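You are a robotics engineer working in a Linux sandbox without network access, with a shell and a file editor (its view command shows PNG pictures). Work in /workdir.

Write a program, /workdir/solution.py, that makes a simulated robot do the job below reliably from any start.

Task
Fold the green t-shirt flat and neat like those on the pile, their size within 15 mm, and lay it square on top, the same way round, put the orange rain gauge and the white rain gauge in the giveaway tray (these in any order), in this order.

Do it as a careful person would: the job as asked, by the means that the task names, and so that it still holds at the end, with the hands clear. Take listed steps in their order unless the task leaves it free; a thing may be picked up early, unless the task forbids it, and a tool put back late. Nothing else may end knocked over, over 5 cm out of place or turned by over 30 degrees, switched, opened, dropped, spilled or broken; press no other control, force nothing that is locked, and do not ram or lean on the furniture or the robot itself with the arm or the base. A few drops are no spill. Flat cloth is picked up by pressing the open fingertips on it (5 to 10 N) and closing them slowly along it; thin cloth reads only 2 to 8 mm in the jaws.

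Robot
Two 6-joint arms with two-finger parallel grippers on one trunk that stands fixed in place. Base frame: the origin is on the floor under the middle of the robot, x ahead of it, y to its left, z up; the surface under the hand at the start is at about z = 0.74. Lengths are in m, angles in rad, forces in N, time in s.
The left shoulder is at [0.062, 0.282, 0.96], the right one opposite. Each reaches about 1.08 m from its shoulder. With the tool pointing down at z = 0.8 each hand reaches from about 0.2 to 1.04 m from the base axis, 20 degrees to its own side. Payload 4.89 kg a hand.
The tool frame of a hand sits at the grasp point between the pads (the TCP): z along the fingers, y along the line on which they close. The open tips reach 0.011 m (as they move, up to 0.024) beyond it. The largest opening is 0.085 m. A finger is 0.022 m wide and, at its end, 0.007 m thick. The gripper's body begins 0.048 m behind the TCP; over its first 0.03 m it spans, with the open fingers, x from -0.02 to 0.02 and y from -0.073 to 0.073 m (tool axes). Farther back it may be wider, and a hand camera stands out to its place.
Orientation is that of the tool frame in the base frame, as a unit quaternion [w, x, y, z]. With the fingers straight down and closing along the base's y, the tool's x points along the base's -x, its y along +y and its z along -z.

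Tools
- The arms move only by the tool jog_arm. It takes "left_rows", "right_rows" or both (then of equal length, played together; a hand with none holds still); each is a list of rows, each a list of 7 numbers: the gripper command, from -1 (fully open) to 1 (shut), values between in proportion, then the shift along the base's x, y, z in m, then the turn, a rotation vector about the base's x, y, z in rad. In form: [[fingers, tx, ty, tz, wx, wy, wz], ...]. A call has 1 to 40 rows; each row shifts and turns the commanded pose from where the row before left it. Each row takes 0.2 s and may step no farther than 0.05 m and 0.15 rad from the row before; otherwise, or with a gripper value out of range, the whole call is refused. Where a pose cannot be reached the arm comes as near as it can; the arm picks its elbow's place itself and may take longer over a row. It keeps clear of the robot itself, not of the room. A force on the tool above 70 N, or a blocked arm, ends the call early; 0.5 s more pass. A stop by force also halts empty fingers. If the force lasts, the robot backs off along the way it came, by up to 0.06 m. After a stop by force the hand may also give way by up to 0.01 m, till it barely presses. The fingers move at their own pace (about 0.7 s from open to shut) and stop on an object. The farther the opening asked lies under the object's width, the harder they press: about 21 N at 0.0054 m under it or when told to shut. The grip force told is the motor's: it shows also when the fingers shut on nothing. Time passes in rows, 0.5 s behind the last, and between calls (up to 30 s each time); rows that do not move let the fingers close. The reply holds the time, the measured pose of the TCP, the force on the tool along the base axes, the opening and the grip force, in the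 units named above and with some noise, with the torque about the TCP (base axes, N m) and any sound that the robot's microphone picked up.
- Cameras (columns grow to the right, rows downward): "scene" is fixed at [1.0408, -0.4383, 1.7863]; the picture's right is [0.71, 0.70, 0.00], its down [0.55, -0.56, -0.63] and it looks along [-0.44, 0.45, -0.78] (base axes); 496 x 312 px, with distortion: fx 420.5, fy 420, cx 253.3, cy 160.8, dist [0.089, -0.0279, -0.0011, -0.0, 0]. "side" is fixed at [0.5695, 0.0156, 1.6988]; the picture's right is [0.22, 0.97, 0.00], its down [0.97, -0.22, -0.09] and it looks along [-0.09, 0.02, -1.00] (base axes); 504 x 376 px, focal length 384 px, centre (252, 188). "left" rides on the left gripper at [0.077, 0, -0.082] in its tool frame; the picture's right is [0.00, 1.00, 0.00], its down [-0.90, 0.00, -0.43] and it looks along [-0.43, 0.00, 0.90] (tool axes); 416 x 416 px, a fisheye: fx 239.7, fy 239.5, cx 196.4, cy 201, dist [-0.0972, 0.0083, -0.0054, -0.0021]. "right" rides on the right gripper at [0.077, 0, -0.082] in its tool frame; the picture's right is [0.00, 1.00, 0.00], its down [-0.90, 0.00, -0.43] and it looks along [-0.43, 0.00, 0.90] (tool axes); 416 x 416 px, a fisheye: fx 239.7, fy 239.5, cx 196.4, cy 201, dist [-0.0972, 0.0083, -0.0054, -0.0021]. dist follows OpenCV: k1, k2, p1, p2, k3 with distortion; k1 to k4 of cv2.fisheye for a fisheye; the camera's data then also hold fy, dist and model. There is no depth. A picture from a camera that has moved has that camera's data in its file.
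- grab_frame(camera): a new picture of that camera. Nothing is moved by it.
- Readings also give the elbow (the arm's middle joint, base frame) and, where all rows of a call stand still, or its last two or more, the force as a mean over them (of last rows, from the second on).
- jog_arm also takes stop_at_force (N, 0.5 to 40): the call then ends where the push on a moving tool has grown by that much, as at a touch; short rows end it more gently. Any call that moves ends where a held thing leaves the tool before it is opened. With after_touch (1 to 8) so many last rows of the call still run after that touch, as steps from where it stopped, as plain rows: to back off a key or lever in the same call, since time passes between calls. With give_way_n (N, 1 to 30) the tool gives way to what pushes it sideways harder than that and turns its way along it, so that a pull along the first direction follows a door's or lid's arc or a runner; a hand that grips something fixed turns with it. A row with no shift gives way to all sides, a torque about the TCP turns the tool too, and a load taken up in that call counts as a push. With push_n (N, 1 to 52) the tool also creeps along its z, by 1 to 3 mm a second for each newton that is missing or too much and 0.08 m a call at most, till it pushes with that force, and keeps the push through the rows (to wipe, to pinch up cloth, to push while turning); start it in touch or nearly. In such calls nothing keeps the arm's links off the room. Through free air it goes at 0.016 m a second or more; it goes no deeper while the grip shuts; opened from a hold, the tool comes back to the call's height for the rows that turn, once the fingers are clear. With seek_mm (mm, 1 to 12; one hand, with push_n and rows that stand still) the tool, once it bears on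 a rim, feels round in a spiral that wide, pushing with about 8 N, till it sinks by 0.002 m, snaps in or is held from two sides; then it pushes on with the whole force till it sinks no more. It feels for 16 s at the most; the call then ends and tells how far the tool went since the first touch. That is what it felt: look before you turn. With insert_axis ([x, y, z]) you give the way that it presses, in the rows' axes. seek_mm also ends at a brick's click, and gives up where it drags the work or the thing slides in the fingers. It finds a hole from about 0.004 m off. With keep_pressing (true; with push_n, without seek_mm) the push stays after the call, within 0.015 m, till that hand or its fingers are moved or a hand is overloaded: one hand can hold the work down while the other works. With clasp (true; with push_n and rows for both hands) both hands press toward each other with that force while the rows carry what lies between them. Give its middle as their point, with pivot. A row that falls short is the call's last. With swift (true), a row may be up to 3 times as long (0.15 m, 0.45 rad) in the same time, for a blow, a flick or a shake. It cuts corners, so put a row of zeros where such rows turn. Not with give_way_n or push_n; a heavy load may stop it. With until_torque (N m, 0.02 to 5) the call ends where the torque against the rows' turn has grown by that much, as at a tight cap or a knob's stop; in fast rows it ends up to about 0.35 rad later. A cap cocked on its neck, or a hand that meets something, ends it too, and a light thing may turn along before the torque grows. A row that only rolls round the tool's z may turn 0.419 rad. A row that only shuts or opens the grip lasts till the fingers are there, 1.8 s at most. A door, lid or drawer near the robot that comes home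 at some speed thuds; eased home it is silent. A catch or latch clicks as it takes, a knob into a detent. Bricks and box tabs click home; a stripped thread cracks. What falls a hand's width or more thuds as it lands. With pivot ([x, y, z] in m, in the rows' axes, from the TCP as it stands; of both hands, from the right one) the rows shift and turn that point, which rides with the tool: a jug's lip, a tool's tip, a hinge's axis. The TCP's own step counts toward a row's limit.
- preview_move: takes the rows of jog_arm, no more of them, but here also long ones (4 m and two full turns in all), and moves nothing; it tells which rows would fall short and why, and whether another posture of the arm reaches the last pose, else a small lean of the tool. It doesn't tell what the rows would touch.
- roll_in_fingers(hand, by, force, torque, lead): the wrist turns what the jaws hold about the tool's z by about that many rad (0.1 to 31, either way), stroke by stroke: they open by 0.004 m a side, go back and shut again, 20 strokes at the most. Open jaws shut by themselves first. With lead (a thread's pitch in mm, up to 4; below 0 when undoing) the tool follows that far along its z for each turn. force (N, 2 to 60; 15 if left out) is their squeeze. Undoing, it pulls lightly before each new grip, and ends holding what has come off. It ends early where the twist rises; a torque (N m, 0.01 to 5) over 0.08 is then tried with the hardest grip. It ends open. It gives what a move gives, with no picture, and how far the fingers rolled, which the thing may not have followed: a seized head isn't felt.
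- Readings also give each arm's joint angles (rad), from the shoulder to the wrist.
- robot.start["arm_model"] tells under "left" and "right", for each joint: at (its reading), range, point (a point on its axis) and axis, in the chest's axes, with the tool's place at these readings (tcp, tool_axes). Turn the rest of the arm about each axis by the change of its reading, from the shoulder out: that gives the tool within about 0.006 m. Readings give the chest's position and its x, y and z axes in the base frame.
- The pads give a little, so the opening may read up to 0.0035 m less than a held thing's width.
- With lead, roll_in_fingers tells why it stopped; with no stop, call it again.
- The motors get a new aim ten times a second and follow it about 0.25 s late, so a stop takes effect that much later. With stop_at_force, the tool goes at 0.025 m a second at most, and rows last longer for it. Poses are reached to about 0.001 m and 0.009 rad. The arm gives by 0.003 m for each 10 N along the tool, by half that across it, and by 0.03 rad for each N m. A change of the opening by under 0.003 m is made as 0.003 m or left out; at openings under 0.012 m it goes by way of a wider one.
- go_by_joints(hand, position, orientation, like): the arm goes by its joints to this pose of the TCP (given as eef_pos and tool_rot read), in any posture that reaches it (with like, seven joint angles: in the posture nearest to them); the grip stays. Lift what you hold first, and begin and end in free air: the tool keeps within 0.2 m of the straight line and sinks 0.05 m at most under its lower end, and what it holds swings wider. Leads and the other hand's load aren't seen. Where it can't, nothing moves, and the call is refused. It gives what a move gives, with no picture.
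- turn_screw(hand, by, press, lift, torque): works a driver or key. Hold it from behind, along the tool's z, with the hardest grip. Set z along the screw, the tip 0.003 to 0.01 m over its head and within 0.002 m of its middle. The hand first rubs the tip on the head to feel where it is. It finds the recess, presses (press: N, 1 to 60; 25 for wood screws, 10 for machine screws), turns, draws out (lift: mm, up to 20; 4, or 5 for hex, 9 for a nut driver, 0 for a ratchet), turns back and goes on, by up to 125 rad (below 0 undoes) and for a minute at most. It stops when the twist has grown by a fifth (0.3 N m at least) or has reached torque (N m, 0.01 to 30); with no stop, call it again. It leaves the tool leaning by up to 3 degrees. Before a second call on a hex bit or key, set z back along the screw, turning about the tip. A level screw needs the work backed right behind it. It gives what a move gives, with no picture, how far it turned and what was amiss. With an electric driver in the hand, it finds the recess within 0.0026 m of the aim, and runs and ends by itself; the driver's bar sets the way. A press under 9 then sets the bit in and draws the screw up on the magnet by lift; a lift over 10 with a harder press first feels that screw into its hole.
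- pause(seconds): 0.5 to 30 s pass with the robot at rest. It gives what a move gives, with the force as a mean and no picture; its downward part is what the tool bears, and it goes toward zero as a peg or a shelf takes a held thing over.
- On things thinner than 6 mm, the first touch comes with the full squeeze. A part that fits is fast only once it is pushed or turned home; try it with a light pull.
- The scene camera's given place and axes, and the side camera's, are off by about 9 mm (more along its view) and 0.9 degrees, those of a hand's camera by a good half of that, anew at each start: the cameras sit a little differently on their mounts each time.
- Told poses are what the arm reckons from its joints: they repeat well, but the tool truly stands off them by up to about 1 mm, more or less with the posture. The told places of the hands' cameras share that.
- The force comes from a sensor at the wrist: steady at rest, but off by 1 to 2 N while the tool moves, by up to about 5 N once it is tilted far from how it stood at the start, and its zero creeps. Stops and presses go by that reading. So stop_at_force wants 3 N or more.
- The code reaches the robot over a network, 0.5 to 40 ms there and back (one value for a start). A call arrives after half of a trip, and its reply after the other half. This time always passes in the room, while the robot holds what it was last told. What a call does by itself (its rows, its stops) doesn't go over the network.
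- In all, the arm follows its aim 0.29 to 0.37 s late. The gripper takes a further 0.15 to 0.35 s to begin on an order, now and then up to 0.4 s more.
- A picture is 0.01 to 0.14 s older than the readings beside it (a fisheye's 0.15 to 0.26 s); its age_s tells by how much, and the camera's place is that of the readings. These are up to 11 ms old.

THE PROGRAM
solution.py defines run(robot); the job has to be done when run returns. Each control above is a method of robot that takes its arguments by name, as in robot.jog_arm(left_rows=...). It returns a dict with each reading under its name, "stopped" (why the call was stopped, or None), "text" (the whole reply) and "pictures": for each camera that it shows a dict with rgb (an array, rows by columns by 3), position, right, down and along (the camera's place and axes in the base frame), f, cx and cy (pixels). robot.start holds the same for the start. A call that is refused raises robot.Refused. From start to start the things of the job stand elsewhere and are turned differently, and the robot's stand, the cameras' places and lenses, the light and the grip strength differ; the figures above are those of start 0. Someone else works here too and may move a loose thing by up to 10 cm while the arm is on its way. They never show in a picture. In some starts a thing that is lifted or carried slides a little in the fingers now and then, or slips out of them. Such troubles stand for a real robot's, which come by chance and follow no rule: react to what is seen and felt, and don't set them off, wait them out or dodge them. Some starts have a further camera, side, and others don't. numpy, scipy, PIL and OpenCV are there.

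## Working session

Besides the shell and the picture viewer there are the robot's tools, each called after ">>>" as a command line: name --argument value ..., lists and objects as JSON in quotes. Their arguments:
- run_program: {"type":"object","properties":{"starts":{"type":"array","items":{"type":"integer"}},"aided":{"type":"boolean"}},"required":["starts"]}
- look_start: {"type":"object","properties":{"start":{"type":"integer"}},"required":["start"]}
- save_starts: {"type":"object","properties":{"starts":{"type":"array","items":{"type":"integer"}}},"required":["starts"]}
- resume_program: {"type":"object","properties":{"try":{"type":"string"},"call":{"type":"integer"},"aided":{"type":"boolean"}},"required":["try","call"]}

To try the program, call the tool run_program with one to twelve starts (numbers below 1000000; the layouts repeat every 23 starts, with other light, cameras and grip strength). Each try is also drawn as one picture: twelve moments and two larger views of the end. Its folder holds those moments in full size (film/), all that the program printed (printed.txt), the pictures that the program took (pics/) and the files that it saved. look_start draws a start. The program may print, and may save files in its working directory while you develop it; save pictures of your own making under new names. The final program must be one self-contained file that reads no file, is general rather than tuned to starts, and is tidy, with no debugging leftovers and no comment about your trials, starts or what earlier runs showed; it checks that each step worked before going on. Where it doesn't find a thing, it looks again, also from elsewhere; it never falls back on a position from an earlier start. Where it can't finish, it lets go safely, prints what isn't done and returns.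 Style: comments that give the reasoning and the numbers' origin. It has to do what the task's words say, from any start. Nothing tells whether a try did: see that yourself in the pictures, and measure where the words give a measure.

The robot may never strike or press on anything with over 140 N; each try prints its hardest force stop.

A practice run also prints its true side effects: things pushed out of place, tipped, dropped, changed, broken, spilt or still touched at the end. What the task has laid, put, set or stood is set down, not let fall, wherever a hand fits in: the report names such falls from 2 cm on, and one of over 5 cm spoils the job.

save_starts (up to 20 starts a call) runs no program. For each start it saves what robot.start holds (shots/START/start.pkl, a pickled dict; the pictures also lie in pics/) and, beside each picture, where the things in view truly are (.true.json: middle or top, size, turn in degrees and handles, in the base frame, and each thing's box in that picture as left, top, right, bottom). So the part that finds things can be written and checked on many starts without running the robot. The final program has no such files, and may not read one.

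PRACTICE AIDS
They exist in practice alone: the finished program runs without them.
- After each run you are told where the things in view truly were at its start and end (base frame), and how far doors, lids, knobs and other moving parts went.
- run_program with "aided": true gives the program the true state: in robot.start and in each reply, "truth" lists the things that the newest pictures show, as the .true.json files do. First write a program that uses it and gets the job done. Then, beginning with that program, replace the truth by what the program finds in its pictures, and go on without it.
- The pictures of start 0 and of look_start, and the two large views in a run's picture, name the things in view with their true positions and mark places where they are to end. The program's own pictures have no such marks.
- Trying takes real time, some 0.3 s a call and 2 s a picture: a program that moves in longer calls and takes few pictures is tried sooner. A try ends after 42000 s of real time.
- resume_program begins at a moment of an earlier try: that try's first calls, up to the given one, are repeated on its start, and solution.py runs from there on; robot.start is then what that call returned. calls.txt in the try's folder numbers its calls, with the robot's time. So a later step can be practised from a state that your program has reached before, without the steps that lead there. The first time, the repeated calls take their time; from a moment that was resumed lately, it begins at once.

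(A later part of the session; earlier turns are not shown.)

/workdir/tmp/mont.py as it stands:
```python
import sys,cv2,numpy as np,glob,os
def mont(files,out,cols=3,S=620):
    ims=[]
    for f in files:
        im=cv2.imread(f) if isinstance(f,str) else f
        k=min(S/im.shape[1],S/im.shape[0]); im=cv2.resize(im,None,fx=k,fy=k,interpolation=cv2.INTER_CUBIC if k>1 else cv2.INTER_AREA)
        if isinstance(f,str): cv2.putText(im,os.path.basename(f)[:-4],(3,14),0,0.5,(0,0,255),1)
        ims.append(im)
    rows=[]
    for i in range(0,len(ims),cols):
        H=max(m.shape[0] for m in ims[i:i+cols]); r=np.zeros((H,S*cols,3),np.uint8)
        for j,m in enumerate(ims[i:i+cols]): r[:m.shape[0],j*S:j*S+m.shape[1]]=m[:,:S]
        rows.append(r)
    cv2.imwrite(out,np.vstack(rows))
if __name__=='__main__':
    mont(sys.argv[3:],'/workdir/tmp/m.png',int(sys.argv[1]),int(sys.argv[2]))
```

```bash
cd /workdir && cat tmp/ev.py; wc -l src/*.py; cat src/g_run.py
```

```text
"""End state of unaided tries: last right picture from above, against the reported true pile pose. args: RUN start:x:y:yaw ..."""
import os,sys,glob,json,cv2,numpy as np
sys.path[:0]=['/workdir/dev','/workdir/tmp']
from prog import *
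from mont import mont
def load(f):
    c=json.load(open(f[:-3]+'json')); c.update({k:np.array(c[k],float) for k in('position',*AXES)}); c['rgb']=cv2.imread(f)[:,:,::-1].copy(); return c
V=[]
for a in sys.argv[2:]:
    s,x,y,yaw=a.split(':'); m=complex(float(x),float(y)); u=turned(np.radians(float(yaw)+90))
    F=sorted(glob.glob('/workdir/runs/%s_start%s/pics/*_right.png'%(sys.argv[1],s)))
    cams=[load(f) for f in F[3:14]]
    err,mark=np.zeros(6),xyz(m+u*PILE_MARK[0],PILE_MARK[2])
    for _ in range(2):
        seen=[(c,find_drop(remounted(c,err),cx(mark),mark[2])) for c in cams]
        err,mark,mis=fit_mount([(c,project(remounted(c,err),xyz(d[0],mark[2]))) for c,d in seen if d],mark)
    d0=find_drop(remounted(cams[0],err),cx(mark),mark[2]); w0=d0[1]/PILE_MARK[1]; m0=d0[0]-w0*PILE_MARK[0]
    cam=remounted(load(F[-1]),err)
    g=around(0j,0.17,0.001); v=colours(cam,m+u*g.points,float(os.environ.get("Z",0.812))); sh=Shape(g,v,blobs(cloth_mask(v),1)[0]); L=sh.line; k=sh.lettering()
    b=least_box(L,1)
    print(s,'fit %.2f'%mis,'pile moved %.3f %.1fdeg'%(abs(m-m0),np.degrees(np.angle(u/w0))),'| x %.3f %.3f y %.3f %.3f size %.3f x %.3f'%(L.real.min(),L.real.max(),L.imag.min(),L.imag.max(),np.ptp(L.real),np.ptp(L.imag)),'| box %.3f x %.3f turn %.1f'%(b[2].real,b[2].imag,np.degrees(np.angle(b[1]))),'fill %.2f'%(sh.area/b[2].real/b[2].imag),'letters',k and '%.1fdeg'%np.degrees(np.angle(k[1])))
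    v=np.clip(v,0,255).astype('u1').copy(); px=lambda z:tuple(int(q) for q in g.index(z)[::-1])
    cv2.rectangle(v,px(.122+.1075j),px(-.122-.1075j),(0,0,255),1); cv2.rectangle(v,px(.137+.1225j),px(-.137-.1225j),(255,0,0),1); cv2.putText(v,s,(3,14),0,0.5,(255,0,0),1)
    f=cv2.imread('/workdir/runs/%s_start%s/film.png'%(sys.argv[1],s))
    V.append(v[:,:,::-1])
V+=[V[0]*0]*(-len(V)%4)
cv2.imwrite('/workdir/tmp/m.png',np.vstack([np.hstack(V[i:i+4]) for i in range(0,len(V),4)]))
  274 src/a_kinematics.py
  302 src/b_pictures.py
  133 src/c_arms.py
  279 src/d_things.py
  148 src/e_pile.py
  445 src/f_shirt.py
   41 src/g_run.py
 1622 total
# ---------------------------------------------------------------------------------------------------------

def run(robot):
    arms, undone = Arms(robot), []

    def attempt(step):
        try:
            step()
            return True
        except (Setback, robot.Refused) as setback:
            undone.append(str(setback))
            return False

    try:
        table = Table(arms)
        pile = Pile(arms, table)
        shirt = Shirt(arms, table, pile)
        heap = shirt.look(pile.middle + 0.35j)
        arms.travel({"right": table.rest("right")})
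        giveaways = Giveaways(arms, table, heap.line)
    except (Setback, robot.Refused) as setback:
        print("Nothing is done:", setback)
        return

    def fold():
        flaw = shirt.fold_onto_pile()
        if flaw:
            undone.append("the shirt is on the pile, but " + flaw)

    folded = attempt(giveaways.set_aside) and attempt(fold)
    if arms.holding:
        attempt(shirt.put_down)
    attempt(pile.push_home)
    attempt(lambda: arms.travel({"right": table.rest("right")}))
    attempt(giveaways.restore_tray)
    if folded:
        attempt(giveaways.fill_tray)
    else:
        undone.append("the shirt is not on the pile, so the gauges were not put in the tray")
    attempt(lambda: arms.travel({h: table.rest(h) for h in HANDS}))
    print("Not done: " + "; ".join(undone) if undone else "The shirt is on the pile and both gauges are in the tray.")
```

View /workdir/tmp/m.png

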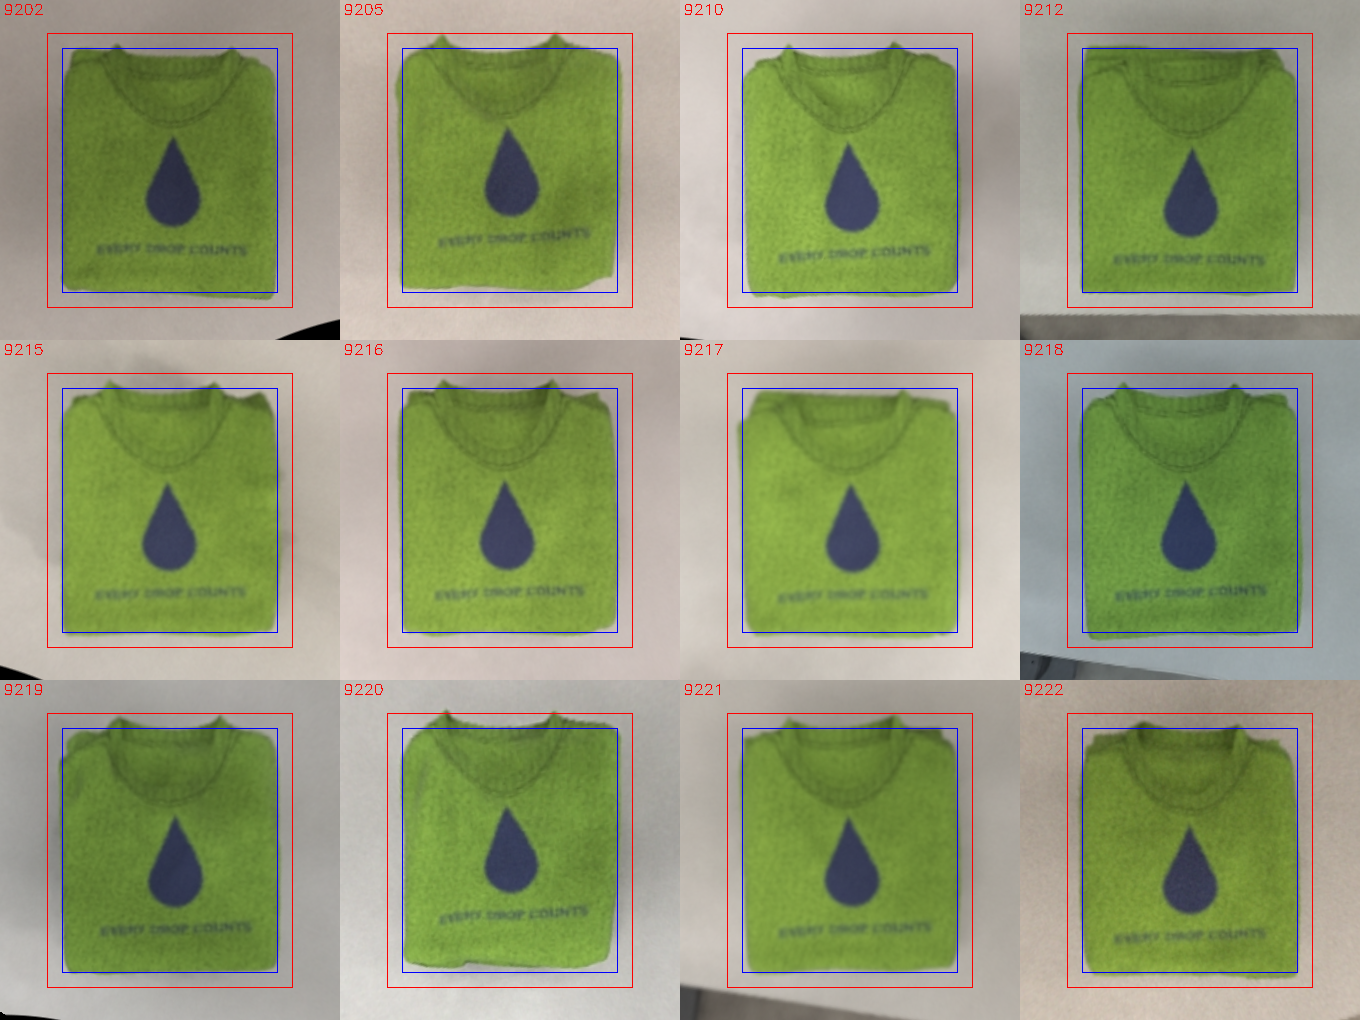

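```bash
cd /workdir && cat src/f_shirt.py
```

```text
# ---------------------------------------------------------------------------------------------------------
# The shirt

OPEN_AREA = 0.17  # square metres; halved or laid by a diagonal the shirt covers 0.5 to 0.65 of that, as a rope a third
FOLD = -0.234  # the fold across the middle comes out 5 mm below the pinches, at half the shirt's length
# Where the laid shirt stands up, in the pile's own axes, and the yaw that puts both fingertips on it: the side folds,
# the sleeves beneath the chest, the rear right corner and the collar's two points.
PATS = ((0.03 - 0.088j, 1.57), (-0.06 - 0.088j, 1.57), (-0.06 + 0.088j, 1.57), (0.04 + 0.06j, 1.57), (0.03, 1.57),
        (0, 0), (-0.105 - 0.064j, 0), (0.09 + 0.075j, 0.72), (0.08 - 0.048j, 1.33))


def laying_steps(hold, half, pile, pile_way):
    """The carry to the pile and the Z that is laid on it. Hung from its left fold line, the halved shirt is drawn
    across the pile to the right, which lays down the right sleeve and side; going back lays the body over them,
    and the left sleeve and side trail beneath the hands. Moves are taut, so the hands' path sets both edges."""
    fold, way, length = half
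    # A little stretch keeps the held line from sagging.
    span = hold.line + 0.008 * direction(hold.line)
    own, left = span / way, 1j * pile_way
    middle = pile + pile_way * (((hold.middle - fold) / way).real - length / 2)

    def over(across, height, slope, tilt=0.0, lean=0.0, ahead=0.005):
        # A pinch that is a little farther out on the cloth has to be farther along the cloth's slope too.
        line = pile_way * complex(own.real, own.imag * np.cos(slope))
        # While the cloth hangs free its folded end is held lower (tilt), or that edge would curl up;
        # what is laid down meanwhile lands a little toward that end, unless the hands are ahead.
        return hold.at(middle + across * left + (ahead - tilt * height) * pile_way, line * np.cos(tilt) * turned(tilt),
                       PILE_TOP + height, abs(span) * np.sin(tilt) - own.imag * np.sin(slope), -lean * left)
    lifted = hold.middle - 0.2j * way, span, PILE_TOP + 0.39
    beside = middle + 0.2 * left - 0.05 * pile_way, own * pile_way, lifted[2]
    carry = [hold.at(hold.middle - 0.03j * way, span, TABLE + 0.08), hold.at(*lifted, 0.03),
             *hold.swung(lifted, beside, 0.04), over(0.197, 0.32, 1.57, 0.17)]
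    there = [over(0.077, 0.26, 1.7, 0.17), over(-0.003, 0.2, 1.9, 0.085), over(-0.06, 0.17, 2), over(-0.168, 0.185, 2)]
    back = [over(-0.1, 0.14, 1.57), over(-0.045, 0.085, 0.9, lean=0.3, ahead=0.003),
            over(0.037, 0.047, 0.3, lean=0.55, ahead=0.001), over(0.081, 0.022, 0, lean=0.55, ahead=0.001)]
    return carry, there, back


class Shirt:
    def __init__(self, arms, table, pile):
        self.arms, self.table, self.pile = arms, table, pile
        # The middle of the work: within both arms' reach, between the pile and the things set aside.
        self.spot = complex(min(table.near + 0.25, 0.84), np.clip(0, pile.middle.imag + 0.47, table.left - 0.48))
        self.grid = Grid(complex(table.near - 0.08, self.spot.imag - 0.6), complex(table.near + 0.68, self.spot.imag + 0.48),
                         0.0015)
        self.seen = None

    # Looking

    def shape(self, cam):
        view = colours(cam, self.grid.points, TABLE + 0.004)
        found = blobs(cloth_mask(view) & ~self.pile.hides(cam, self.grid.points), 0.01 / self.grid.step ** 2)
        if not found:
            raise Setback("the shirt is not to be seen")
        return Shape(self.grid, view, found[0])

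    def look(self, point=None):
        """The shirt in the right hand's picture; if it is not well inside that, it is looked at from over it."""
        places = self.table.lookouts("right", self.spot if point is None else point)
        for _ in range(len(places)):
            point = places.pop(0)
            cam = self.arms.view("right", point, 1.13, left=self.table.rest("left"))
            try:
                self.seen = self.shape(cam)
            except Setback:
                continue
            if abs(self.seen.middle + 0.02 - point) < 0.07:
                return self.seen
            places.insert(0, self.seen.middle + 0.02)
        raise Setback("the shirt is not to be seen")

    # Holding

    def pinch(self, poses, opening=0.045):
        """Press the tips on the cloth (the arm's give makes that about 8 N) and close them along it."""
        if poses is None:
            raise Setback("there is no way to reach the cloth there")
        for deeper in (0, 0.002):
            def above(dz):
                return {h: shifted(p, dz=dz - deeper) for h, p in poses.items()}
            self.arms.travel(above(0.08), above(0.018), {**above(0), "time": 0.4}, {h + "_grip": 0 for h in poses},
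                             **{h + "_grip": opening for h in poses})
            if all(self.arms.width(h) > PLY for h in poses):
                self.arms.holding.update(poses)
                return poses
            self.release(poses)
        raise Setback("the fingers found no cloth")

    def tip_pinch(self, hand, tip, inward, surface=TABLE, turn=0.0, shift=0j):
        return plan_pinch({hand: (tip + 0.017 * inward, 1j * inward)}, surface, turn, shift,
                          standing=self.arms.pose(HANDS[hand == "left"]))

    def release(self, hands=HANDS, opening=0.038):
        """Open, and draw the fingers back along themselves, which leaves the pinched fold where it lies."""
        self.arms.holding.difference_update(hands)
        drawn = {h: advanced(self.arms.pose(h), -0.035) for h in hands}
        back, up = ({h: leaned(h, cx(p), p[2] + dz, p[3], cx(p[4:])) for h, p in drawn.items()} for dz in (0, 0.05))
        self.arms.move({h + "_grip": opening for h in hands}, {**back, "speed": 0.175}, {**up, "speed": 0.4}, swift=True)

    def put_down(self, depth=0.56):
        """After a setback the free hands stand aside, and cloth that is still held, hanging that deep, is trailed
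        down on the table. Its lowest point, which is a free corner, then lies to the left."""
        arms = self.arms
        holders = [h for h in HANDS if h in arms.holding and arms.width(h) > PLY][-1:]
        arms.holding.clear()
        free = [h for h in HANDS if h not in holders]
        arms.play({h + "_grip": 0.05 for h in free})
        for hand in free + holders:
            p = arms.pose(hand)
            arms.play({hand: shifted(p, 0.03 * direction(self.spot - cx(p)), 0.07)})
        # One arm may be in the other's way, so the first has a second turn.
        for hand in free[1:] + free:
            arms.play({hand: self.table.rest(hand)}, speed=0.5, swift=True)
        for hand in holders:
            end = complex(self.spot.real - 0.04, max(self.spot.imag - 0.15, self.pile.middle.imag + 0.2))
            start = complex(end.real, min(end.imag + 0.3, self.table.left - 0.25))
            arms.play(*[{hand: nearly_over(hand, start, z)} for z in (1.3, TABLE + depth)], STILL,
                      {hand: leaned(hand, end, TABLE + 0.04)}, speed=0.3, swift=True)
            self.release([hand])

    def hang(self, hold, middle, line, z, way, tilt=0.0, first=0.1):
        """Lift the cloth to hang there, or as little farther that way as the arms need to reach; returns where."""
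        middle = hold.nearest(way, middle, line, z, tilt)
        raised = (hold.middle + 0.2 * (middle - hold.middle), hold.line * turned(0.1 * turn_between(hold.line, line)),
                  TABLE + first)
        self.arms.move(hold.at(*raised), *hold.swung(raised, (middle, line, z), tilt), {"time": 0.2}, speed=0.3, swift=True)
        return middle

    def drag_down(self, hold, start, goal, line, depth, tilt=0.0, turn=0.0, lean=0.0):
        """Lower hanging cloth at 45 degrees or flatter, so that it lies down taut behind the hands. Fingers that
        lean back lay the pinched fold down flat."""
        way, last = direction(goal - start), line * turned(turn)
        goal = hold.nearest(-way, goal, last, TABLE + 0.012, lean=-lean * way)
        self.arms.move(hold.at(start, line, TABLE + min(depth, abs(goal - start) + abs(last - line) / 2 - 0.02), tilt),
                       hold.at(goal - 0.07 * way, last, TABLE + 0.052, lean=-lean * way),
                       {**hold.at(goal, last, TABLE + 0.012, lean=-lean * way), "speed": 0.12})

    # Spreading

    def free_tip(self, shirt, attempt):
        """The tip to hang the shirt from. The sleeve to the left of the print is best: the shirt then lands face up."""
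        mark, (misfit, _, way) = shirt.lettering(), shirt.match(HEM_PIECE)
        flat_face_down = misfit < 0.007 and shirt.area > 0.8 * OPEN_AREA and not shirt.shows_print
        sleeves = shirt.sleeve_tip([1 if shirt.shows_print else -1]), shirt.sleeve_tip()
        outer = shirt.line[shirt.line.imag > shirt.middle.imag] - shirt.middle
        tips = [shirt.tip(1j * mark[1])] if mark else [shirt.tip(-1j * way)] if flat_face_down else []
        tips += [sleeve[1:] for sleeve in sleeves if sleeve[0] < 0.007]
        tips += [shirt.tip(direction(outer[np.argmax(np.abs(outer))])), shirt.tip(1), shirt.tip(-1j), shirt.tip(-1)]
        tips = [tip for tip in tips if tip[0].real > self.table.near + 0.01 and any(self.tip_pinch(h, *tip) for h in HANDS)]
        if not tips:
            raise Setback("no part of the shirt is within reach")
        return tips[attempt % len(tips)]

    def lay_by_diagonal(self, tip, inward):
        """Hung from one corner, the shirt's lowest point is the opposite one. Laid down by these two, it shows a third.
        The left hand keeps its corner. Returns the shirt as it then lies."""
        arms, spot = self.arms, self.spot
        if self.tip_pinch("right", tip, inward) is None:
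            arms.travel({"right": self.table.rest("right")})
            self.pinch(self.tip_pinch("left", tip, inward))
            self.put_down()
            tip, inward = self.look().tip(-1j)
        self.pinch(self.tip_pinch("right", tip, inward))

        def right(y, z):
            return {"right": nearly_over("right", spot - 0.02 + 1j * y, z)}
        # The diagonal is 0.55 long: the shirt hangs clear, and is then trailed down with its tail toward the left hand.
        arms.move({"right": arms.raised("right", 0.08)}, {**right(0.1, 1.36), "speed": 0.4}, {"time": 0.6},
                  right(0, 1.25), right(-0.26, 1.165),
                  {**right(-0.4, 0.98), "left": leaned("left", spot + 0.03 + 0.08j, TABLE, beyond=0.36)},
                  STILL, speed=0.3, swift=True)
        tip, inward = self.shape(arms.picture("left")).tip(1j)
        if tip.imag < spot.imag - 0.14:
            raise Setback("the shirt hung short, so it was not held by a corner")
        self.pinch(self.tip_pinch("left", tip, inward))
        hold = Hold({h: pose(cx(arms.pose(h)), TABLE) for h in HANDS})
        start = self.hang(hold, spot - 0.15 - 0.05j, 0.42j, 1.117, -1)
        arms.move(STILL, hold.at(start, 0.42j, 1.057), {**hold.at(start + 0.33, 0.42j, TABLE + 0.027), "speed": 0.25})
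        self.release(["right"])
        # The left hand leans out of the view.
        p = arms.pose("left")
        arms.move({"left": leaned("left", cx(p), p[2], 0, -0.4j)}, swift=True)
        return self.shape(arms.view("right", spot - 0.05 - 0.1j, 1.17))

    def shake_out(self, tip, inward):
        """Held by a sleeve and the hem's corner on the same side, the shirt falls open. It is laid by one diagonal
        after another till that sleeve lies free beside the left hand with the print up."""
        arms, spot = self.arms, self.spot
        for _ in range(6):
            shirt = self.lay_by_diagonal(tip, inward)
            whole_hem = self.hem_pinch(shirt, turn_over=False)
            if whole_hem:
                # The hands had both sleeves instead of a diagonal, which has opened the shirt too.
                self.release(["left"])
                self.lay_by_hem(whole_hem)
                return
            misfit, tip, inward = shirt.sleeve_tip()
            if misfit < 0.012 and shirt.shows_print and tip.imag > spot.imag - 0.05 and shirt.area > 0.44 * OPEN_AREA:
                break
            if misfit > 0.008:
                tip, inward = shirt.tip(-1)
            self.release(["left"])
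            arms.travel({"left": self.table.rest("left")})
        else:
            raise Setback("no free sleeve shows beside the hem")
        hem, far, slack = arms.pose("left"), spot + 0.33 - 0.01j, 0.28j
        sleeve = self.pinch(self.tip_pinch("right", tip, inward, turn=turn_between(cx(hem) - tip, slack),
                                           shift=far - slack / 2 - tip))
        hold = Hold({"left": hem, **sleeve}, corners=True)
        span, z, tilt = 0.335, TABLE + 0.507, 0.04
        start = self.hang(hold, far, slack, z, -1, tilt)
        if arms.touches(hold.at(start, 1j * span, z, tilt)):
            span = abs(cx(arms.pose("left") - arms.pose("right"))) - 0.025
        # The line from the sleeve's tip to the hem's corner slants by 0.28 against the side seam.
        goal = complex(max(start.real - 0.55, self.table.near - 0.01), spot.imag + 0.04)
        self.drag_down(hold, start, goal, 1j * span, 0.497, tilt, -0.28)
        self.release()

    def hem_pinch(self, shirt, turn_over):
        """Poses at both corners of an open shirt's straight hem, or None. Which hand takes which corner decides
        the face that comes up, but the arms must not cross for it."""
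        misfit, origin, way = shirt.match(HEM_PIECE)
        left, right = (shirt.tip(way * (1j * side - 1), origin + way * mirrored(HEM_CORNER, side))[0]
                       + way * (0.022 - 0.02j * side) for side in ((-1, 1) if turn_over else (1, -1)))
        turn, on_table = turn_between(left - right, 1j), min(left.real, right.real) > self.table.near + 0.01
        if misfit > 0.0105 or shirt.area < 0.68 * OPEN_AREA or abs(turn) > 2.2 or not on_table:
            return None
        return plan_pinch({"left": (left, way), "right": (right, way)}, turn=turn)

    def lay_by_hem(self, poses):
        """Hung from its hem the shirt sheds every fold. It is drawn toward the robot, on a far table till the hem
        hangs over the edge."""
        hold = Hold(self.pinch(poses), corners=True)
        line = 1j * min(abs(hold.line) + 0.005, 0.32)
        start = self.hang(hold, self.spot + 0.32, line, TABLE + 0.5, -1)
        self.drag_down(hold, start, start - min(0.52, start.real - self.table.near + 0.09), line, 0.455)
        self.release()

    # Folding

    def middle_pinch(self, shirt):
        """Poses for the fold across the middle; None unless the shirt lies face up at its full width there.
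        Each pinch is measured from the lettering and, where that shows, from the armpit on its side."""
        mark = shirt.lettering()
        if mark is None:
            return None
        middle, way = mark
        targets = {}
        for hand in HANDS:
            out = SIDE[hand] * 1j * way
            armpit = shirt.notch(middle + HALF_CHEST * out)
            off = 0 if armpit is None else ((armpit - middle) / way).real
            point = middle + way * (FOLD - LETTERING + off / 2)
            half = shirt.reach(point, out)
            if abs(off) > 0.02 or abs(half - HALF_CHEST + 0.004) > 0.022 or shirt.reach(point, -way) < 0.1:
                return None
            targets[hand] = point + out * (half - 0.02), way
        # On a far table the pinches move inward to stay on the table and within reach.
        for inset in (0, 0.015, 0.03):
            moved = {h: (point - SIDE[h] * 1j * way * inset, way) for h, (point, _) in targets.items()}
            poses = plan_pinch(moved, turn=turn_between(1j * way, 1))
            if poses and min(point.real for point, _ in moved.values()) > self.table.near + 0.012:
                return poses
        return None

    def fold_half(self, poses):
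        """Pinched at both ends of a line and lifted, cloth hangs folded along it, and the fold is straight
        because it is taut. Drawn toward the hem's side, the lower half ends underneath; a slide of 0.12 beyond
        the hanging length pulls it flat."""
        hold = Hold(self.pinch(poses, 0.04))
        span, near = abs(hold.line), self.table.near
        # On a far table the fold lies farther left, for the left arm's reach and to leave room for the pile;
        # on a near one the right hand has to stay clear of the left shoulder.
        x = np.clip(near + 0.24, 0.51, 0.82)
        fold = complex(x, min(self.spot.imag + 0.12 + 1.5 * max(near - 0.43, 0), 0.31 * x, self.table.left - 0.26))
        start = self.hang(hold, fold - 0.35j, span, TABLE + 0.28, 1j, first=0.2)
        self.drag_down(hold, start, fold, span, 0.23, lean=0.5)
        self.release(opening=0.03)

    def halved(self, shirt):
        """Middle of the fold, way to the collar and length of a shirt that is well folded in half, else None."""
        mark = shirt.lettering()
        # Smooth cloth is shaded by up to 0.02, a little more where sleeves lie beneath it; a crease doubles that.
        if mark is None or shirt.creases(mark) > 0.025:
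            return None
        fold, out, bow = shirt.edge(mark[0], -mark[1], 0.11)
        # The collar's points make the length, or the hem where it shows beyond the sloping shoulders.
        length = max(shirt.reach(fold + 1j * out * across, -out) for across in (-0.1, -0.058, 0.058, 0.1))
        if abs(fold - mark[0]) > 0.06 or bow > 0.01 or abs(np.angle(-out / mark[1])) > 0.07:
            return None
        return (fold, -out, length) if abs(length - PILE_SIZE.real) < 0.011 else None

    def halve(self):
        """Look, do the step that fits what is seen, and look again, till the shirt lies folded in half."""
        since_shake, stuck, before = [], 0, None
        for _ in range(14):
            shirt = self.look(None if before else self.seen.middle + 0.02)
            if self.halved(shirt):
                return
            # A step that has left the shirt as it was is not tried in the same way again.
            same = before is not None and abs(shirt.middle - before.middle) < 0.01 and abs(shirt.area - before.area) < 0.002
            stuck, before = (stuck + 1) * same, shirt
            try:
                middle = since_shake.count("half") < 2 and self.middle_pinch(shirt)
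                hem = not middle and since_shake.count("hem") < 2 and self.hem_pinch(shirt, not shirt.shows_print)
                if middle:
                    since_shake.append("half")
                    self.fold_half(middle)
                elif hem:
                    since_shake.append("hem")
                    self.lay_by_hem(hem)
                else:
                    since_shake.clear()
                    self.shake_out(*self.free_tip(shirt, stuck))
            except Setback as setback:
                print("Once more:", setback)
                self.put_down()
        raise Setback("the shirt would not fold in half")

    def side_pinch(self, half):
        """Poses on the left fold line of the halved shirt, near the fold and on the shoulder."""
        fold, way, length = half
        # That line is half the pile's width from the middle, less 2 mm by which the fold spreads when it is patted.
        points = [fold + way * complex(along, PILE_SIZE.imag / 2 - 0.002) for along in (0.014, length - 0.045)]
        poses = plan_pinch({h: (point, 1j * way) for h, point in zip(HANDS, points)}, TABLE + 2 * PLY,
                           np.angle(1 / way), -0.35j)
        if poses is None:
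            raise Setback("the halved shirt is out of reach")
        return poses

    def can_lay(self, poses, half, middle, way, clearance):
        steps = sum(laying_steps(Hold(poses), half, middle, way), [])
        return in_reach(*steps) and least_gap(steps, 2) > clearance

    def fetch_pile(self, poses, half):
        """Push the pile to where both hands reach all over it: not far, and best along a plain arc."""
        pile, near, goals = self.pile, self.table.near, []
        start = pile.middle, pile.way
        for x, y, way in product(np.arange(max(near + 0.14, 0.46), near + 0.42, 0.02),
                                 np.arange(self.seen.line.imag.min() - 0.15, pile.middle.imag - 0.05, -0.02),
                                 turned(np.arange(-0.4, 0.15, 0.1))):
            chord, turn = complex(x, y) - pile.middle, np.angle(way / pile.way)
            drift = np.angle(chord / (1j * pile.way)) - turn / 2
            # The left hand has to get to the right of the pile's near end.
            stretch = abs(complex(x, y) - way * (0.11 + 0.2j) - cx(BASE["left"]))
            if stretch < 1.08 and abs(turn) < min(abs(chord) / 0.35 + 0.05, 0.8):
                strain = 3 * max(stretch - 1.02, 0) + 2 * max(x - 0.83, 0)
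                goals.append((abs(chord) * (1 + 0.5 * abs(drift)) + 0.1 * abs(turn) + strain, complex(x, y), way))
        for _, *goal in sorted(goals, key=lambda goal: goal[0]):
            # The pile may end a good centimetre short of its goal.
            if (all(self.can_lay(poses, half, goal[0] - short, goal[1], CLEARANCE) for short in (0.02j, 0))
                    and can_push(start, goal) and can_push(goal, pile.home or start)):
                pile.push_to(goal)
                return
        raise Setback("there is no place at which both hands reach the pile")

    def lay_on_pile(self):
        self.pile.locate()
        for _ in range(4):
            half = self.halved(self.seen)
            if half is None:
                raise Setback("the halved shirt was disturbed")
            poses = self.side_pinch(half)
            if self.can_lay(poses, half, self.pile.middle, self.pile.way, CLEARANCE - 0.005):
                break
            self.fetch_pile(poses, half)
            self.look(self.seen.middle + 0.02)
        else:
            raise Setback("the pile does not come within reach")
        # Only a wide pinch gathers the lower half as well as the upper one, so that both hang equally taut.
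        carry, there, back = laying_steps(Hold(self.pinch(poses, 0.056)), half, self.pile.middle, self.pile.way)
        self.arms.move(*carry, STILL, speed=0.3, swift=True)
        self.arms.move(*there, speed=0.2)
        self.arms.move(*back[:-1], {**back[-1], "speed": 0.09}, speed=0.15)
        self.release(opening=0.03)
        self.arms.travel({"left": self.table.rest("left")})

    def pat_down(self):
        """Folds stand up as loose rolls till open fingertips have pressed them."""
        arms, pile = self.arms, self.pile
        for spot, yaw in PATS:
            def over(height):
                return {"right": leaned("right", pile.middle + pile.way * spot, PILE_TOP + height,
                                        np.angle(pile.way) + yaw, beyond=OPEN_TIPS)}
            arms.travel(over(0.09), over(0.048), right_grip=0.055)
            arms.play(over(0.005), stop_at_force=18)
            arms.move(over(0.09))

    def flaw(self):
        """What is amiss with the shirt on the pile, or None; the pile is from now on known by the shirt's drop."""
        pile, z = self.pile, PILE_TOP + 0.02
        cam, grid = pile.picture(), around(pile.middle, 0.24, 0.001)
        view = colours(cam, grid.points, z)
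        drop = min(drops(grid, view), key=lambda drop: abs(drop[0] - pile.middle), default=None)
        if drop is None:
            return "its print is covered"
        pile.mark = (drop[0] - pile.middle) / pile.way, drop[1] / pile.way, z
        stack = Shape(grid, view, blobs(cloth_mask(view), 1)[0])
        mark = stack.lettering()
        if mark is None or stack.creases(mark) > 0.033:
            return "it is creased"
        if abs(np.angle(mark[1] / pile.way)) > 0.12 or abs(pile.mark[0] + 0.026) > 0.02:
            return "it does not lie square"
        # From this near the pile looks a tenth smaller, so the outline is the new shirt's own. Its rounded edges
        # lie 0.01 lower than its print, and are traced half a millimetre inside.
        eye, height = cx(cam["position"]), cam["position"][2] - z
        outline = stack.line + (stack.line - eye) * 0.01 / height
        if not inside(outline, pile.middle, pile.way, PILE_SIZE + 0.03 + 0.03j).all():
            return "it sticks out"
        size = np.ptp(vec(outline / pile.way), axis=0) + grid.step
        print("The folded shirt measures {:.3f} by {:.3f} m.".format(*size))
        # The task allows 15 mm, of which a pixel's width is kept for the error of this measurement.
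        return "it is not safely of the pile's size" if np.abs(size - vec(PILE_SIZE)).max() > 0.0135 else None

    def take_off_pile(self):
        """Whatever of the shirt is on the pile goes back on the table."""
        pile, overhang = self.pile, None
        with suppress(Setback):
            overhang = self.tip_pinch("right", *self.shape(pile.picture()).tip(1j))
        try:
            # Taken by its right side, the folded shirt lets its left sleeve hang free.
            self.pinch(overhang or self.tip_pinch("right", pile.middle - (0.02 + 0.07j) * pile.way, pile.way,
                                                  PILE_TOP + 3 * PLY))
        except Setback as setback:
            print("Once more:", setback)
        self.put_down(0.56 if overhang else 0.38)
        pile.mark = PILE_MARK

    def fold_onto_pile(self):
        """Returns what is still amiss after the last attempt, or None."""
        for attempts_left in (2, 1, 0):
            self.halve()
            try:
                self.lay_on_pile()
                self.pat_down()
                flaw = self.flaw()
            except Setback as setback:
                flaw = str(setback)
                self.put_down()
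            if flaw is None or not attempts_left and self.pile.mark is not PILE_MARK:
                return flaw
            print("Once more:", flaw)
            self.take_off_pile()
            self.pile.push_home()
        raise Setback("the shirt is not folded on the pile")
```

```bash
cd /workdir && cat tmp/sm0.py; echo ------; cat tmp/sm5.py; echo -----; (python tmp/sm5.py 058 059 060 062 065) 2>&1 | tail -90
```

```text
"""Collect halved and laid views from unaided runs: calibrated cams. -> tmp/sm.pkl"""
import sys,glob,pickle,os; sys.path.insert(0,'/workdir/tmp')
from r467 import *
out=pickle.load(open('/workdir/tmp/sm.pkl','rb')) if os.path.exists('/workdir/tmp/sm.pkl') else {}
for D in sorted(sum((glob.glob('/workdir/runs/%s_start*'%r) for r in sys.argv[1:]),[])):
    F=sorted(glob.glob(D+'/pics/*_right.png')); name=os.path.basename(D)
    if len(F)<15: continue
    cams=[load(f) for f in F[3:13]]
    d=next(d for d in (find_drop(c,cx(advanced(tool(c),0.32))-0.06,PILE_MARK[2]) for c in map(load,F[2:5])) if d)
    err,mark=np.zeros(6),xyz(d[0],PILE_MARK[2])
    for _ in range(2):
        seen=[(c,find_drop(remounted(c,err),cx(mark),mark[2])) for c in cams]
        err,mark,mis=fit_mount([(c,project(remounted(c,err),xyz(d[0],mark[2]))) for c,d in seen if d],mark)
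    H=[];Ld=[]
    for f in F[14:]:
        c=remounted(load(f),err); n=int(os.path.basename(f)[:3]); t=tool(c); aim=cx(t)+(t[2]-TABLE)*np.tan(abs(cx(t[4:])))*direction(cx(t[4:])); dist=(t[2]-TABLE)/np.cos(abs(cx(t[4:])))
        if abs(dist-0.39)<0.02:
            g=around(aim,0.4,0.0015); v=colours(c,g.points,TABLE+.004); B=blobs(cloth_mask(v),0.01/g.step**2)
            if not B: continue
            s=Shape(g,v,min(B,key=lambda b:abs(g.points[b].mean()-aim))); m=s.lettering()
            if m and abs(s.edge(m[0],-m[1],0.11)[0]-m[0])<0.07 and abs(m[0]-aim)<0.2: H.append((n,c,aim))
        elif abs(dist-0.32)<0.02: Ld.append((n,c,aim))
    out[name]=(H,Ld); print(name,'%.2f'%mis,[h[0] for h in H],[h[0] for h in Ld])
pickle.dump(out,open('/workdir/tmp/sm.pkl','wb'))
------
import sys,glob,pickle,os,re; sys.path.insert(0,'/workdir/tmp')
from r467 import *
from dry import EDGE
out=pickle.load(open('/workdir/tmp/sm.pkl','rb')); R=[]; V=[]
for name,(H,Ld) in out.items():
    if name[:3] not in sys.argv[1:] or not H: continue
    S=int(name.split('start')[1])
    for (n0,c0,a0),(n1,c1,a1) in zip(Ld,Ld[1:]):
        h=[x for x in H if n0-12<x[0]<n1]
        if not(30<n1-n0<50) or not h: continue
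        n,c,aim=h[-1]
        g=around(aim,0.4,0.0015); v=colours(c,g.points,TABLE+.004); d=find_drop(c0,a0-0.06,PILE_MARK[2]); u=d[1]/PILE_MARK[1]; m=d[0]-u*PILE_MARK[0]
        p=Pile.__new__(Pile); p.middle,p.way=m,u
        s=Shape(g,v,blobs(cloth_mask(v)&~p.hides(c,g.points),0.01/g.step**2)[0]); k=s.lettering(); fold,o,bow=s.edge(k[0],-k[1],0.11); skew=np.angle(-o/k[1])
        sh=Shirt.__new__(Shirt); half=(fold,-o,max(s.reach(fold+1j*o*a,-o) for a in(-0.1,-0.058,0.058,0.1))); P=sh.side_pinch(half)
        sw=[wrap(2*(P[q][3]-np.angle(-o)))/2 for q in HANDS]; ln=[abs(cx(P[q][4:])) for q in HANDS]
        steps=sum(laying_steps(Hold(P),half,m,u),[]); ml=[max([abs(cx(st[q][4:])) for st in steps[-8:-4] if st[q] is not None],default=-1) for q in HANDS]
        G=around(0j,0.17,0.001); v=colours(c1,m+u*G.points,0.812); t=Shape(G,v,blobs(cloth_mask(v),1)[0]); k=t.lettering(); L=t.line
        rear=[-t.reach(1j*a,-1) for a in(0.085,0,-0.085)]; front=[L.real[(L.imag>a)&(L.imag<b)].max() for a,b in((0.03,0.08),(-0.08,-0.03))]
        R.append([S,S%23,EDGE[S%23][0]*100,m.real*100,m.imag*100,np.angle(u)*100,skew*100,*np.array(sw+ln+ml)*100,*np.array(rear+front+[L.imag.min(),L.imag.max(),np.ptp(L.real)])*1e3,np.angle(k[1])*100 if k else 99])
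        w=np.clip(v,0,255).astype('u1')[:,:,::-1].copy(); px=lambda z:tuple(int(q) for q in G.index(z)[::-1]); cv2.rectangle(w,px(.122+.1075j),px(-.122-.1075j),(255,0,0),1); cv2.putText(w,str(S),(3,20),0,0.7,(0,0,255),2); V.append(w)
R=np.array(R); np.set_printoptions(linewidth=200,threshold=99999); print('start lay near | pile x y way | skew | swivel L R | lean L R | lay lean L R | rear L M R | front L R | ymin ymax len | letters')
o=np.lexsort((R[:,1],R[:,2])); print(np.round(R[o]).astype(int)); print(np.round(R.mean(0)).astype(int)); print(np.round(R.std(0),1)); np.save('/workdir/tmp/sm5.npy',R)
from mont import mont
mont([V[i] for i in o if R[i,2]>50],'/workdir/tmp/m.png',6,280)
-----
start lay near | pile x y way | skew | swivel L R | lean L R | lay lean L R | rear L M R | front L R | ymin ymax len | letters
[[ 928    8   20   45  -34   10    0    0    0    0    0   43   36 -120 -119 -118  129  128 -108  111  252    2]
 [6908    8   20   46  -34    9   -1    0    0    0    0   43   36 -124 -124 -124  124  124 -112  106  250    2]
 [2310   10   20   46  -22   14   -1    0    0    0    0   36   36 -125 -122 -118  123  126 -106  108  252    4]
 [6910   10   20   45  -22   14    2    0    0    0    0   36   36 -126 -125 -126  121  124 -105  111  252    1]
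 [2306    6   25   50  -35  -13   -1    0    0    0    0   45   36 -125 -122 -114  123  127 -106  109  252    4]
 [6906    6   25   50  -36  -13    0    0    0    0    0   45   24 -123 -123 -123  127  125 -110  111  252    3]
 [ 934   14   25   47  -35    3   -3    0    0    0    0   50   36 -123 -120 -125  122  120 -108  107  248    4]
 [6914   14   25   45  -33   13    1    0    0    0    0   43   36 -124 -122 -121  129  129 -107  111  253    5]
 [2316   16   25   58  -40  -41   -4    0    0    0    0   52   12 -125 -121 -124  121  120 -110  109  252    4]
 [6916   16   25   58  -40  -41    0    0    0    0    0   47   24 -128 -125 -122  125  128 -110  108  257    7]
 [2317   17   25   64  -38  -43    4    0    0    0    0   50   24 -122 -121 -126  125  121 -109  110  251   -5]
 [6917   17   25   61  -39  -41    2    0    0    0    0   51   12 -125 -124 -125  124  123 -110  107  251    0]
 [2318   18   25   45  -33   10    0    0    0    0    0   43   36 -120 -119 -118  131  132 -109  107  253    4]
 [6918   18   25   45  -33   10   -2    0    0    0    0   43   36 -123 -120 -122  130  132 -112  109  256    5]
 [ 921    1   30   56  -40  -38    0    0    0    0    0   50   24 -123 -120 -121  124  125 -108  109  250   -1]
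 [6901    1   30   54  -38  -30    1    0    0    0    0   45   36 -125 -124 -122  128  130 -112  109  256    4]
 [ 927    7   30   64  -38  -41    1    0    0    0    0   50   24 -124 -121 -120  123  120 -107  108  247    2]
 [6907    7   30   64  -38  -40    3    0    0    0    0   50   12 -120 -122 -127  123  120 -110  110  250   -2]
 [ 929    9   35   57  -40  -37   -1    0    0    0    0   47   24 -123 -123 -123  123  125 -109  110  253    4]
 [6909    9   35   57  -40  -37   -1    0    0    0    0   50   24 -122 -121 -121  131  131 -110  109  254    2]
 [ 941   21   35   57  -40  -39   -1    0    0    0    0   50   24 -124 -127 -129  123  119 -109  107  252    1]
 [6921   21   35   58  -40  -38    1    0    0    0    0   52   12 -121 -121 -115  128  125 -108  108  252    1]
 [ 920    0   40   60  -32   -9    0    0    0    0    0   45   24 -123 -120 -122  129  131 -110  114  254    3]
 [6900    0   40   62  -32   -6   -1    0    0    0    0   50   36 -123 -124 -125  127  124 -108  112  253    0]
 [6900    0   40   64  -32  -14   -3    0    0    0    0   50   36 -124 -125 -125  126  127 -109  107  254    5]
 [ 923    3   40   62  -35  -26   -1    0    0    0    0   50   36 -122 -118 -124  126  123 -110  110  251    3]
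 [6903    3   40   62  -35  -27    0    0    0    0    0   50   24 -125 -123 -124  129  125 -107  108  254    2]
 [2304    4   40   66  -35  -42   -1    0    0    0    0   45   24 -131 -128 -130  119  116 -111  108  252    3]
 [6904    4   40   66  -35  -40    1    0    0    0    0   45   24 -126 -124 -124  120  120 -108  110  246    1]
 [ 931   11   40   66  -32  -14    0    0    0    0    0   55   36 -125 -124 -127  121  117 -109  108  250    0]
 [6911   11   40   64  -32  -17   -2    0    0    0    0   45   24 -125 -124 -125  124  127 -109  111  254    3]
 [ 933   13   40   64  -37  -42   -2    0    0    0    0   45   24 -126 -126 -124  123  126 -107  110  253    3]
 [6913   13   40   65  -37  -43   -1    0    0    0    0   45   24 -119 -118 -119  128  129 -107  108  251    1]
 [6915   15   40   62  -30    4    0    0    0    0    0   50   24 -122 -122 -122  130  128 -108  108  254    2]
 [6912   12   45   68  -36  -43    2    0    0    0    0   50   24 -124 -122 -126  123  122 -109  110  249   -1]
 [2312   12   45   60  -39  -39    1    0    0    0    0   51   12 -118 -120 -122  124  122 -110  110  248    1]
 [6902    2   55   83  -26  -23    1    0    0    0   34   64   32 -124 -124 -129  124  123 -109  112  255    1]
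 [2302    2   55   83  -26  -21    0    0    0    0   34   64   31 -123 -123 -129  122  116 -110  108  252   -2]
 [4602    2   55   83  -27  -23   -4    0    0    0   17   69   29 -131 -127 -133  116  112 -112  110  250    5]
 [ 942   22   55   77  -30  -32    0    0    0    0   34   57   34 -121 -123 -128  123  118 -111  107  253   -3]
 [6922   22   55   75  -32  -25   -4    0    0    0   34   67   55 -128 -129 -136  119  115 -109  108  255    2]
 [2305    5   60   81  -22   -8    0    0  -40    0   50   59   48 -126 -121 -119  127  128 -108  111  256    3]
 [6905    5   60   83  -21  -16    2    0  -40    0   50   55   42 -120 -112 -107  134  138 -111  111  258    5]
 [6905    5   60   93  -56   -5   -1    0  -40    0   50 -100 -100 -106 -116 -110  101  102  -99   96  218   -2]
 [6905    5   60   84  -20  -18   -1    0  -40    0   50   50   43 -122 -119 -112  132  131 -109  113  254    6]
 [ 940   20   60   90  -17  -21    0    0  -40    0   50   55   60 -120 -120 -125  129  132 -107  110  258    3]
 [ 940   20   60   91  -37  -14   -1    0  -40    0   50   85   34 -104 -115 -109  100  102 -100   95  218   -1]
 [ 940   20   60   89  -17  -10   -1    0  -40    0   50   60   60 -124 -122 -127  125  120 -112  109  252    3]
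 [6920   20   60   90  -17  -22   -2    0  -40    0   50   55   51 -122 -118 -112  131  133 -112  109  256    7]
 [2319   19   65   83  -27  -35    2    0    0    0   65   54   30 -127 -125 -126  121  117 -113  107  249    2]
 [6919   19   65   81  -28  -29   -2    0    0    0   50   60   25 -125 -125 -129  123  118 -108  110  254    3]]
[4322   11   40   65  -33  -21    0    0   -6    0   13   48   28 -123 -122 -123  124  123 -109  109  251    2]
[2713.7    6.9   14.    14.1    7.3   18.1    1.7    0.    14.5    0.    21.2   22.5   21.3    4.5    3.2    5.8    6.     6.9    2.5    3.1    7.1    2.6]
```

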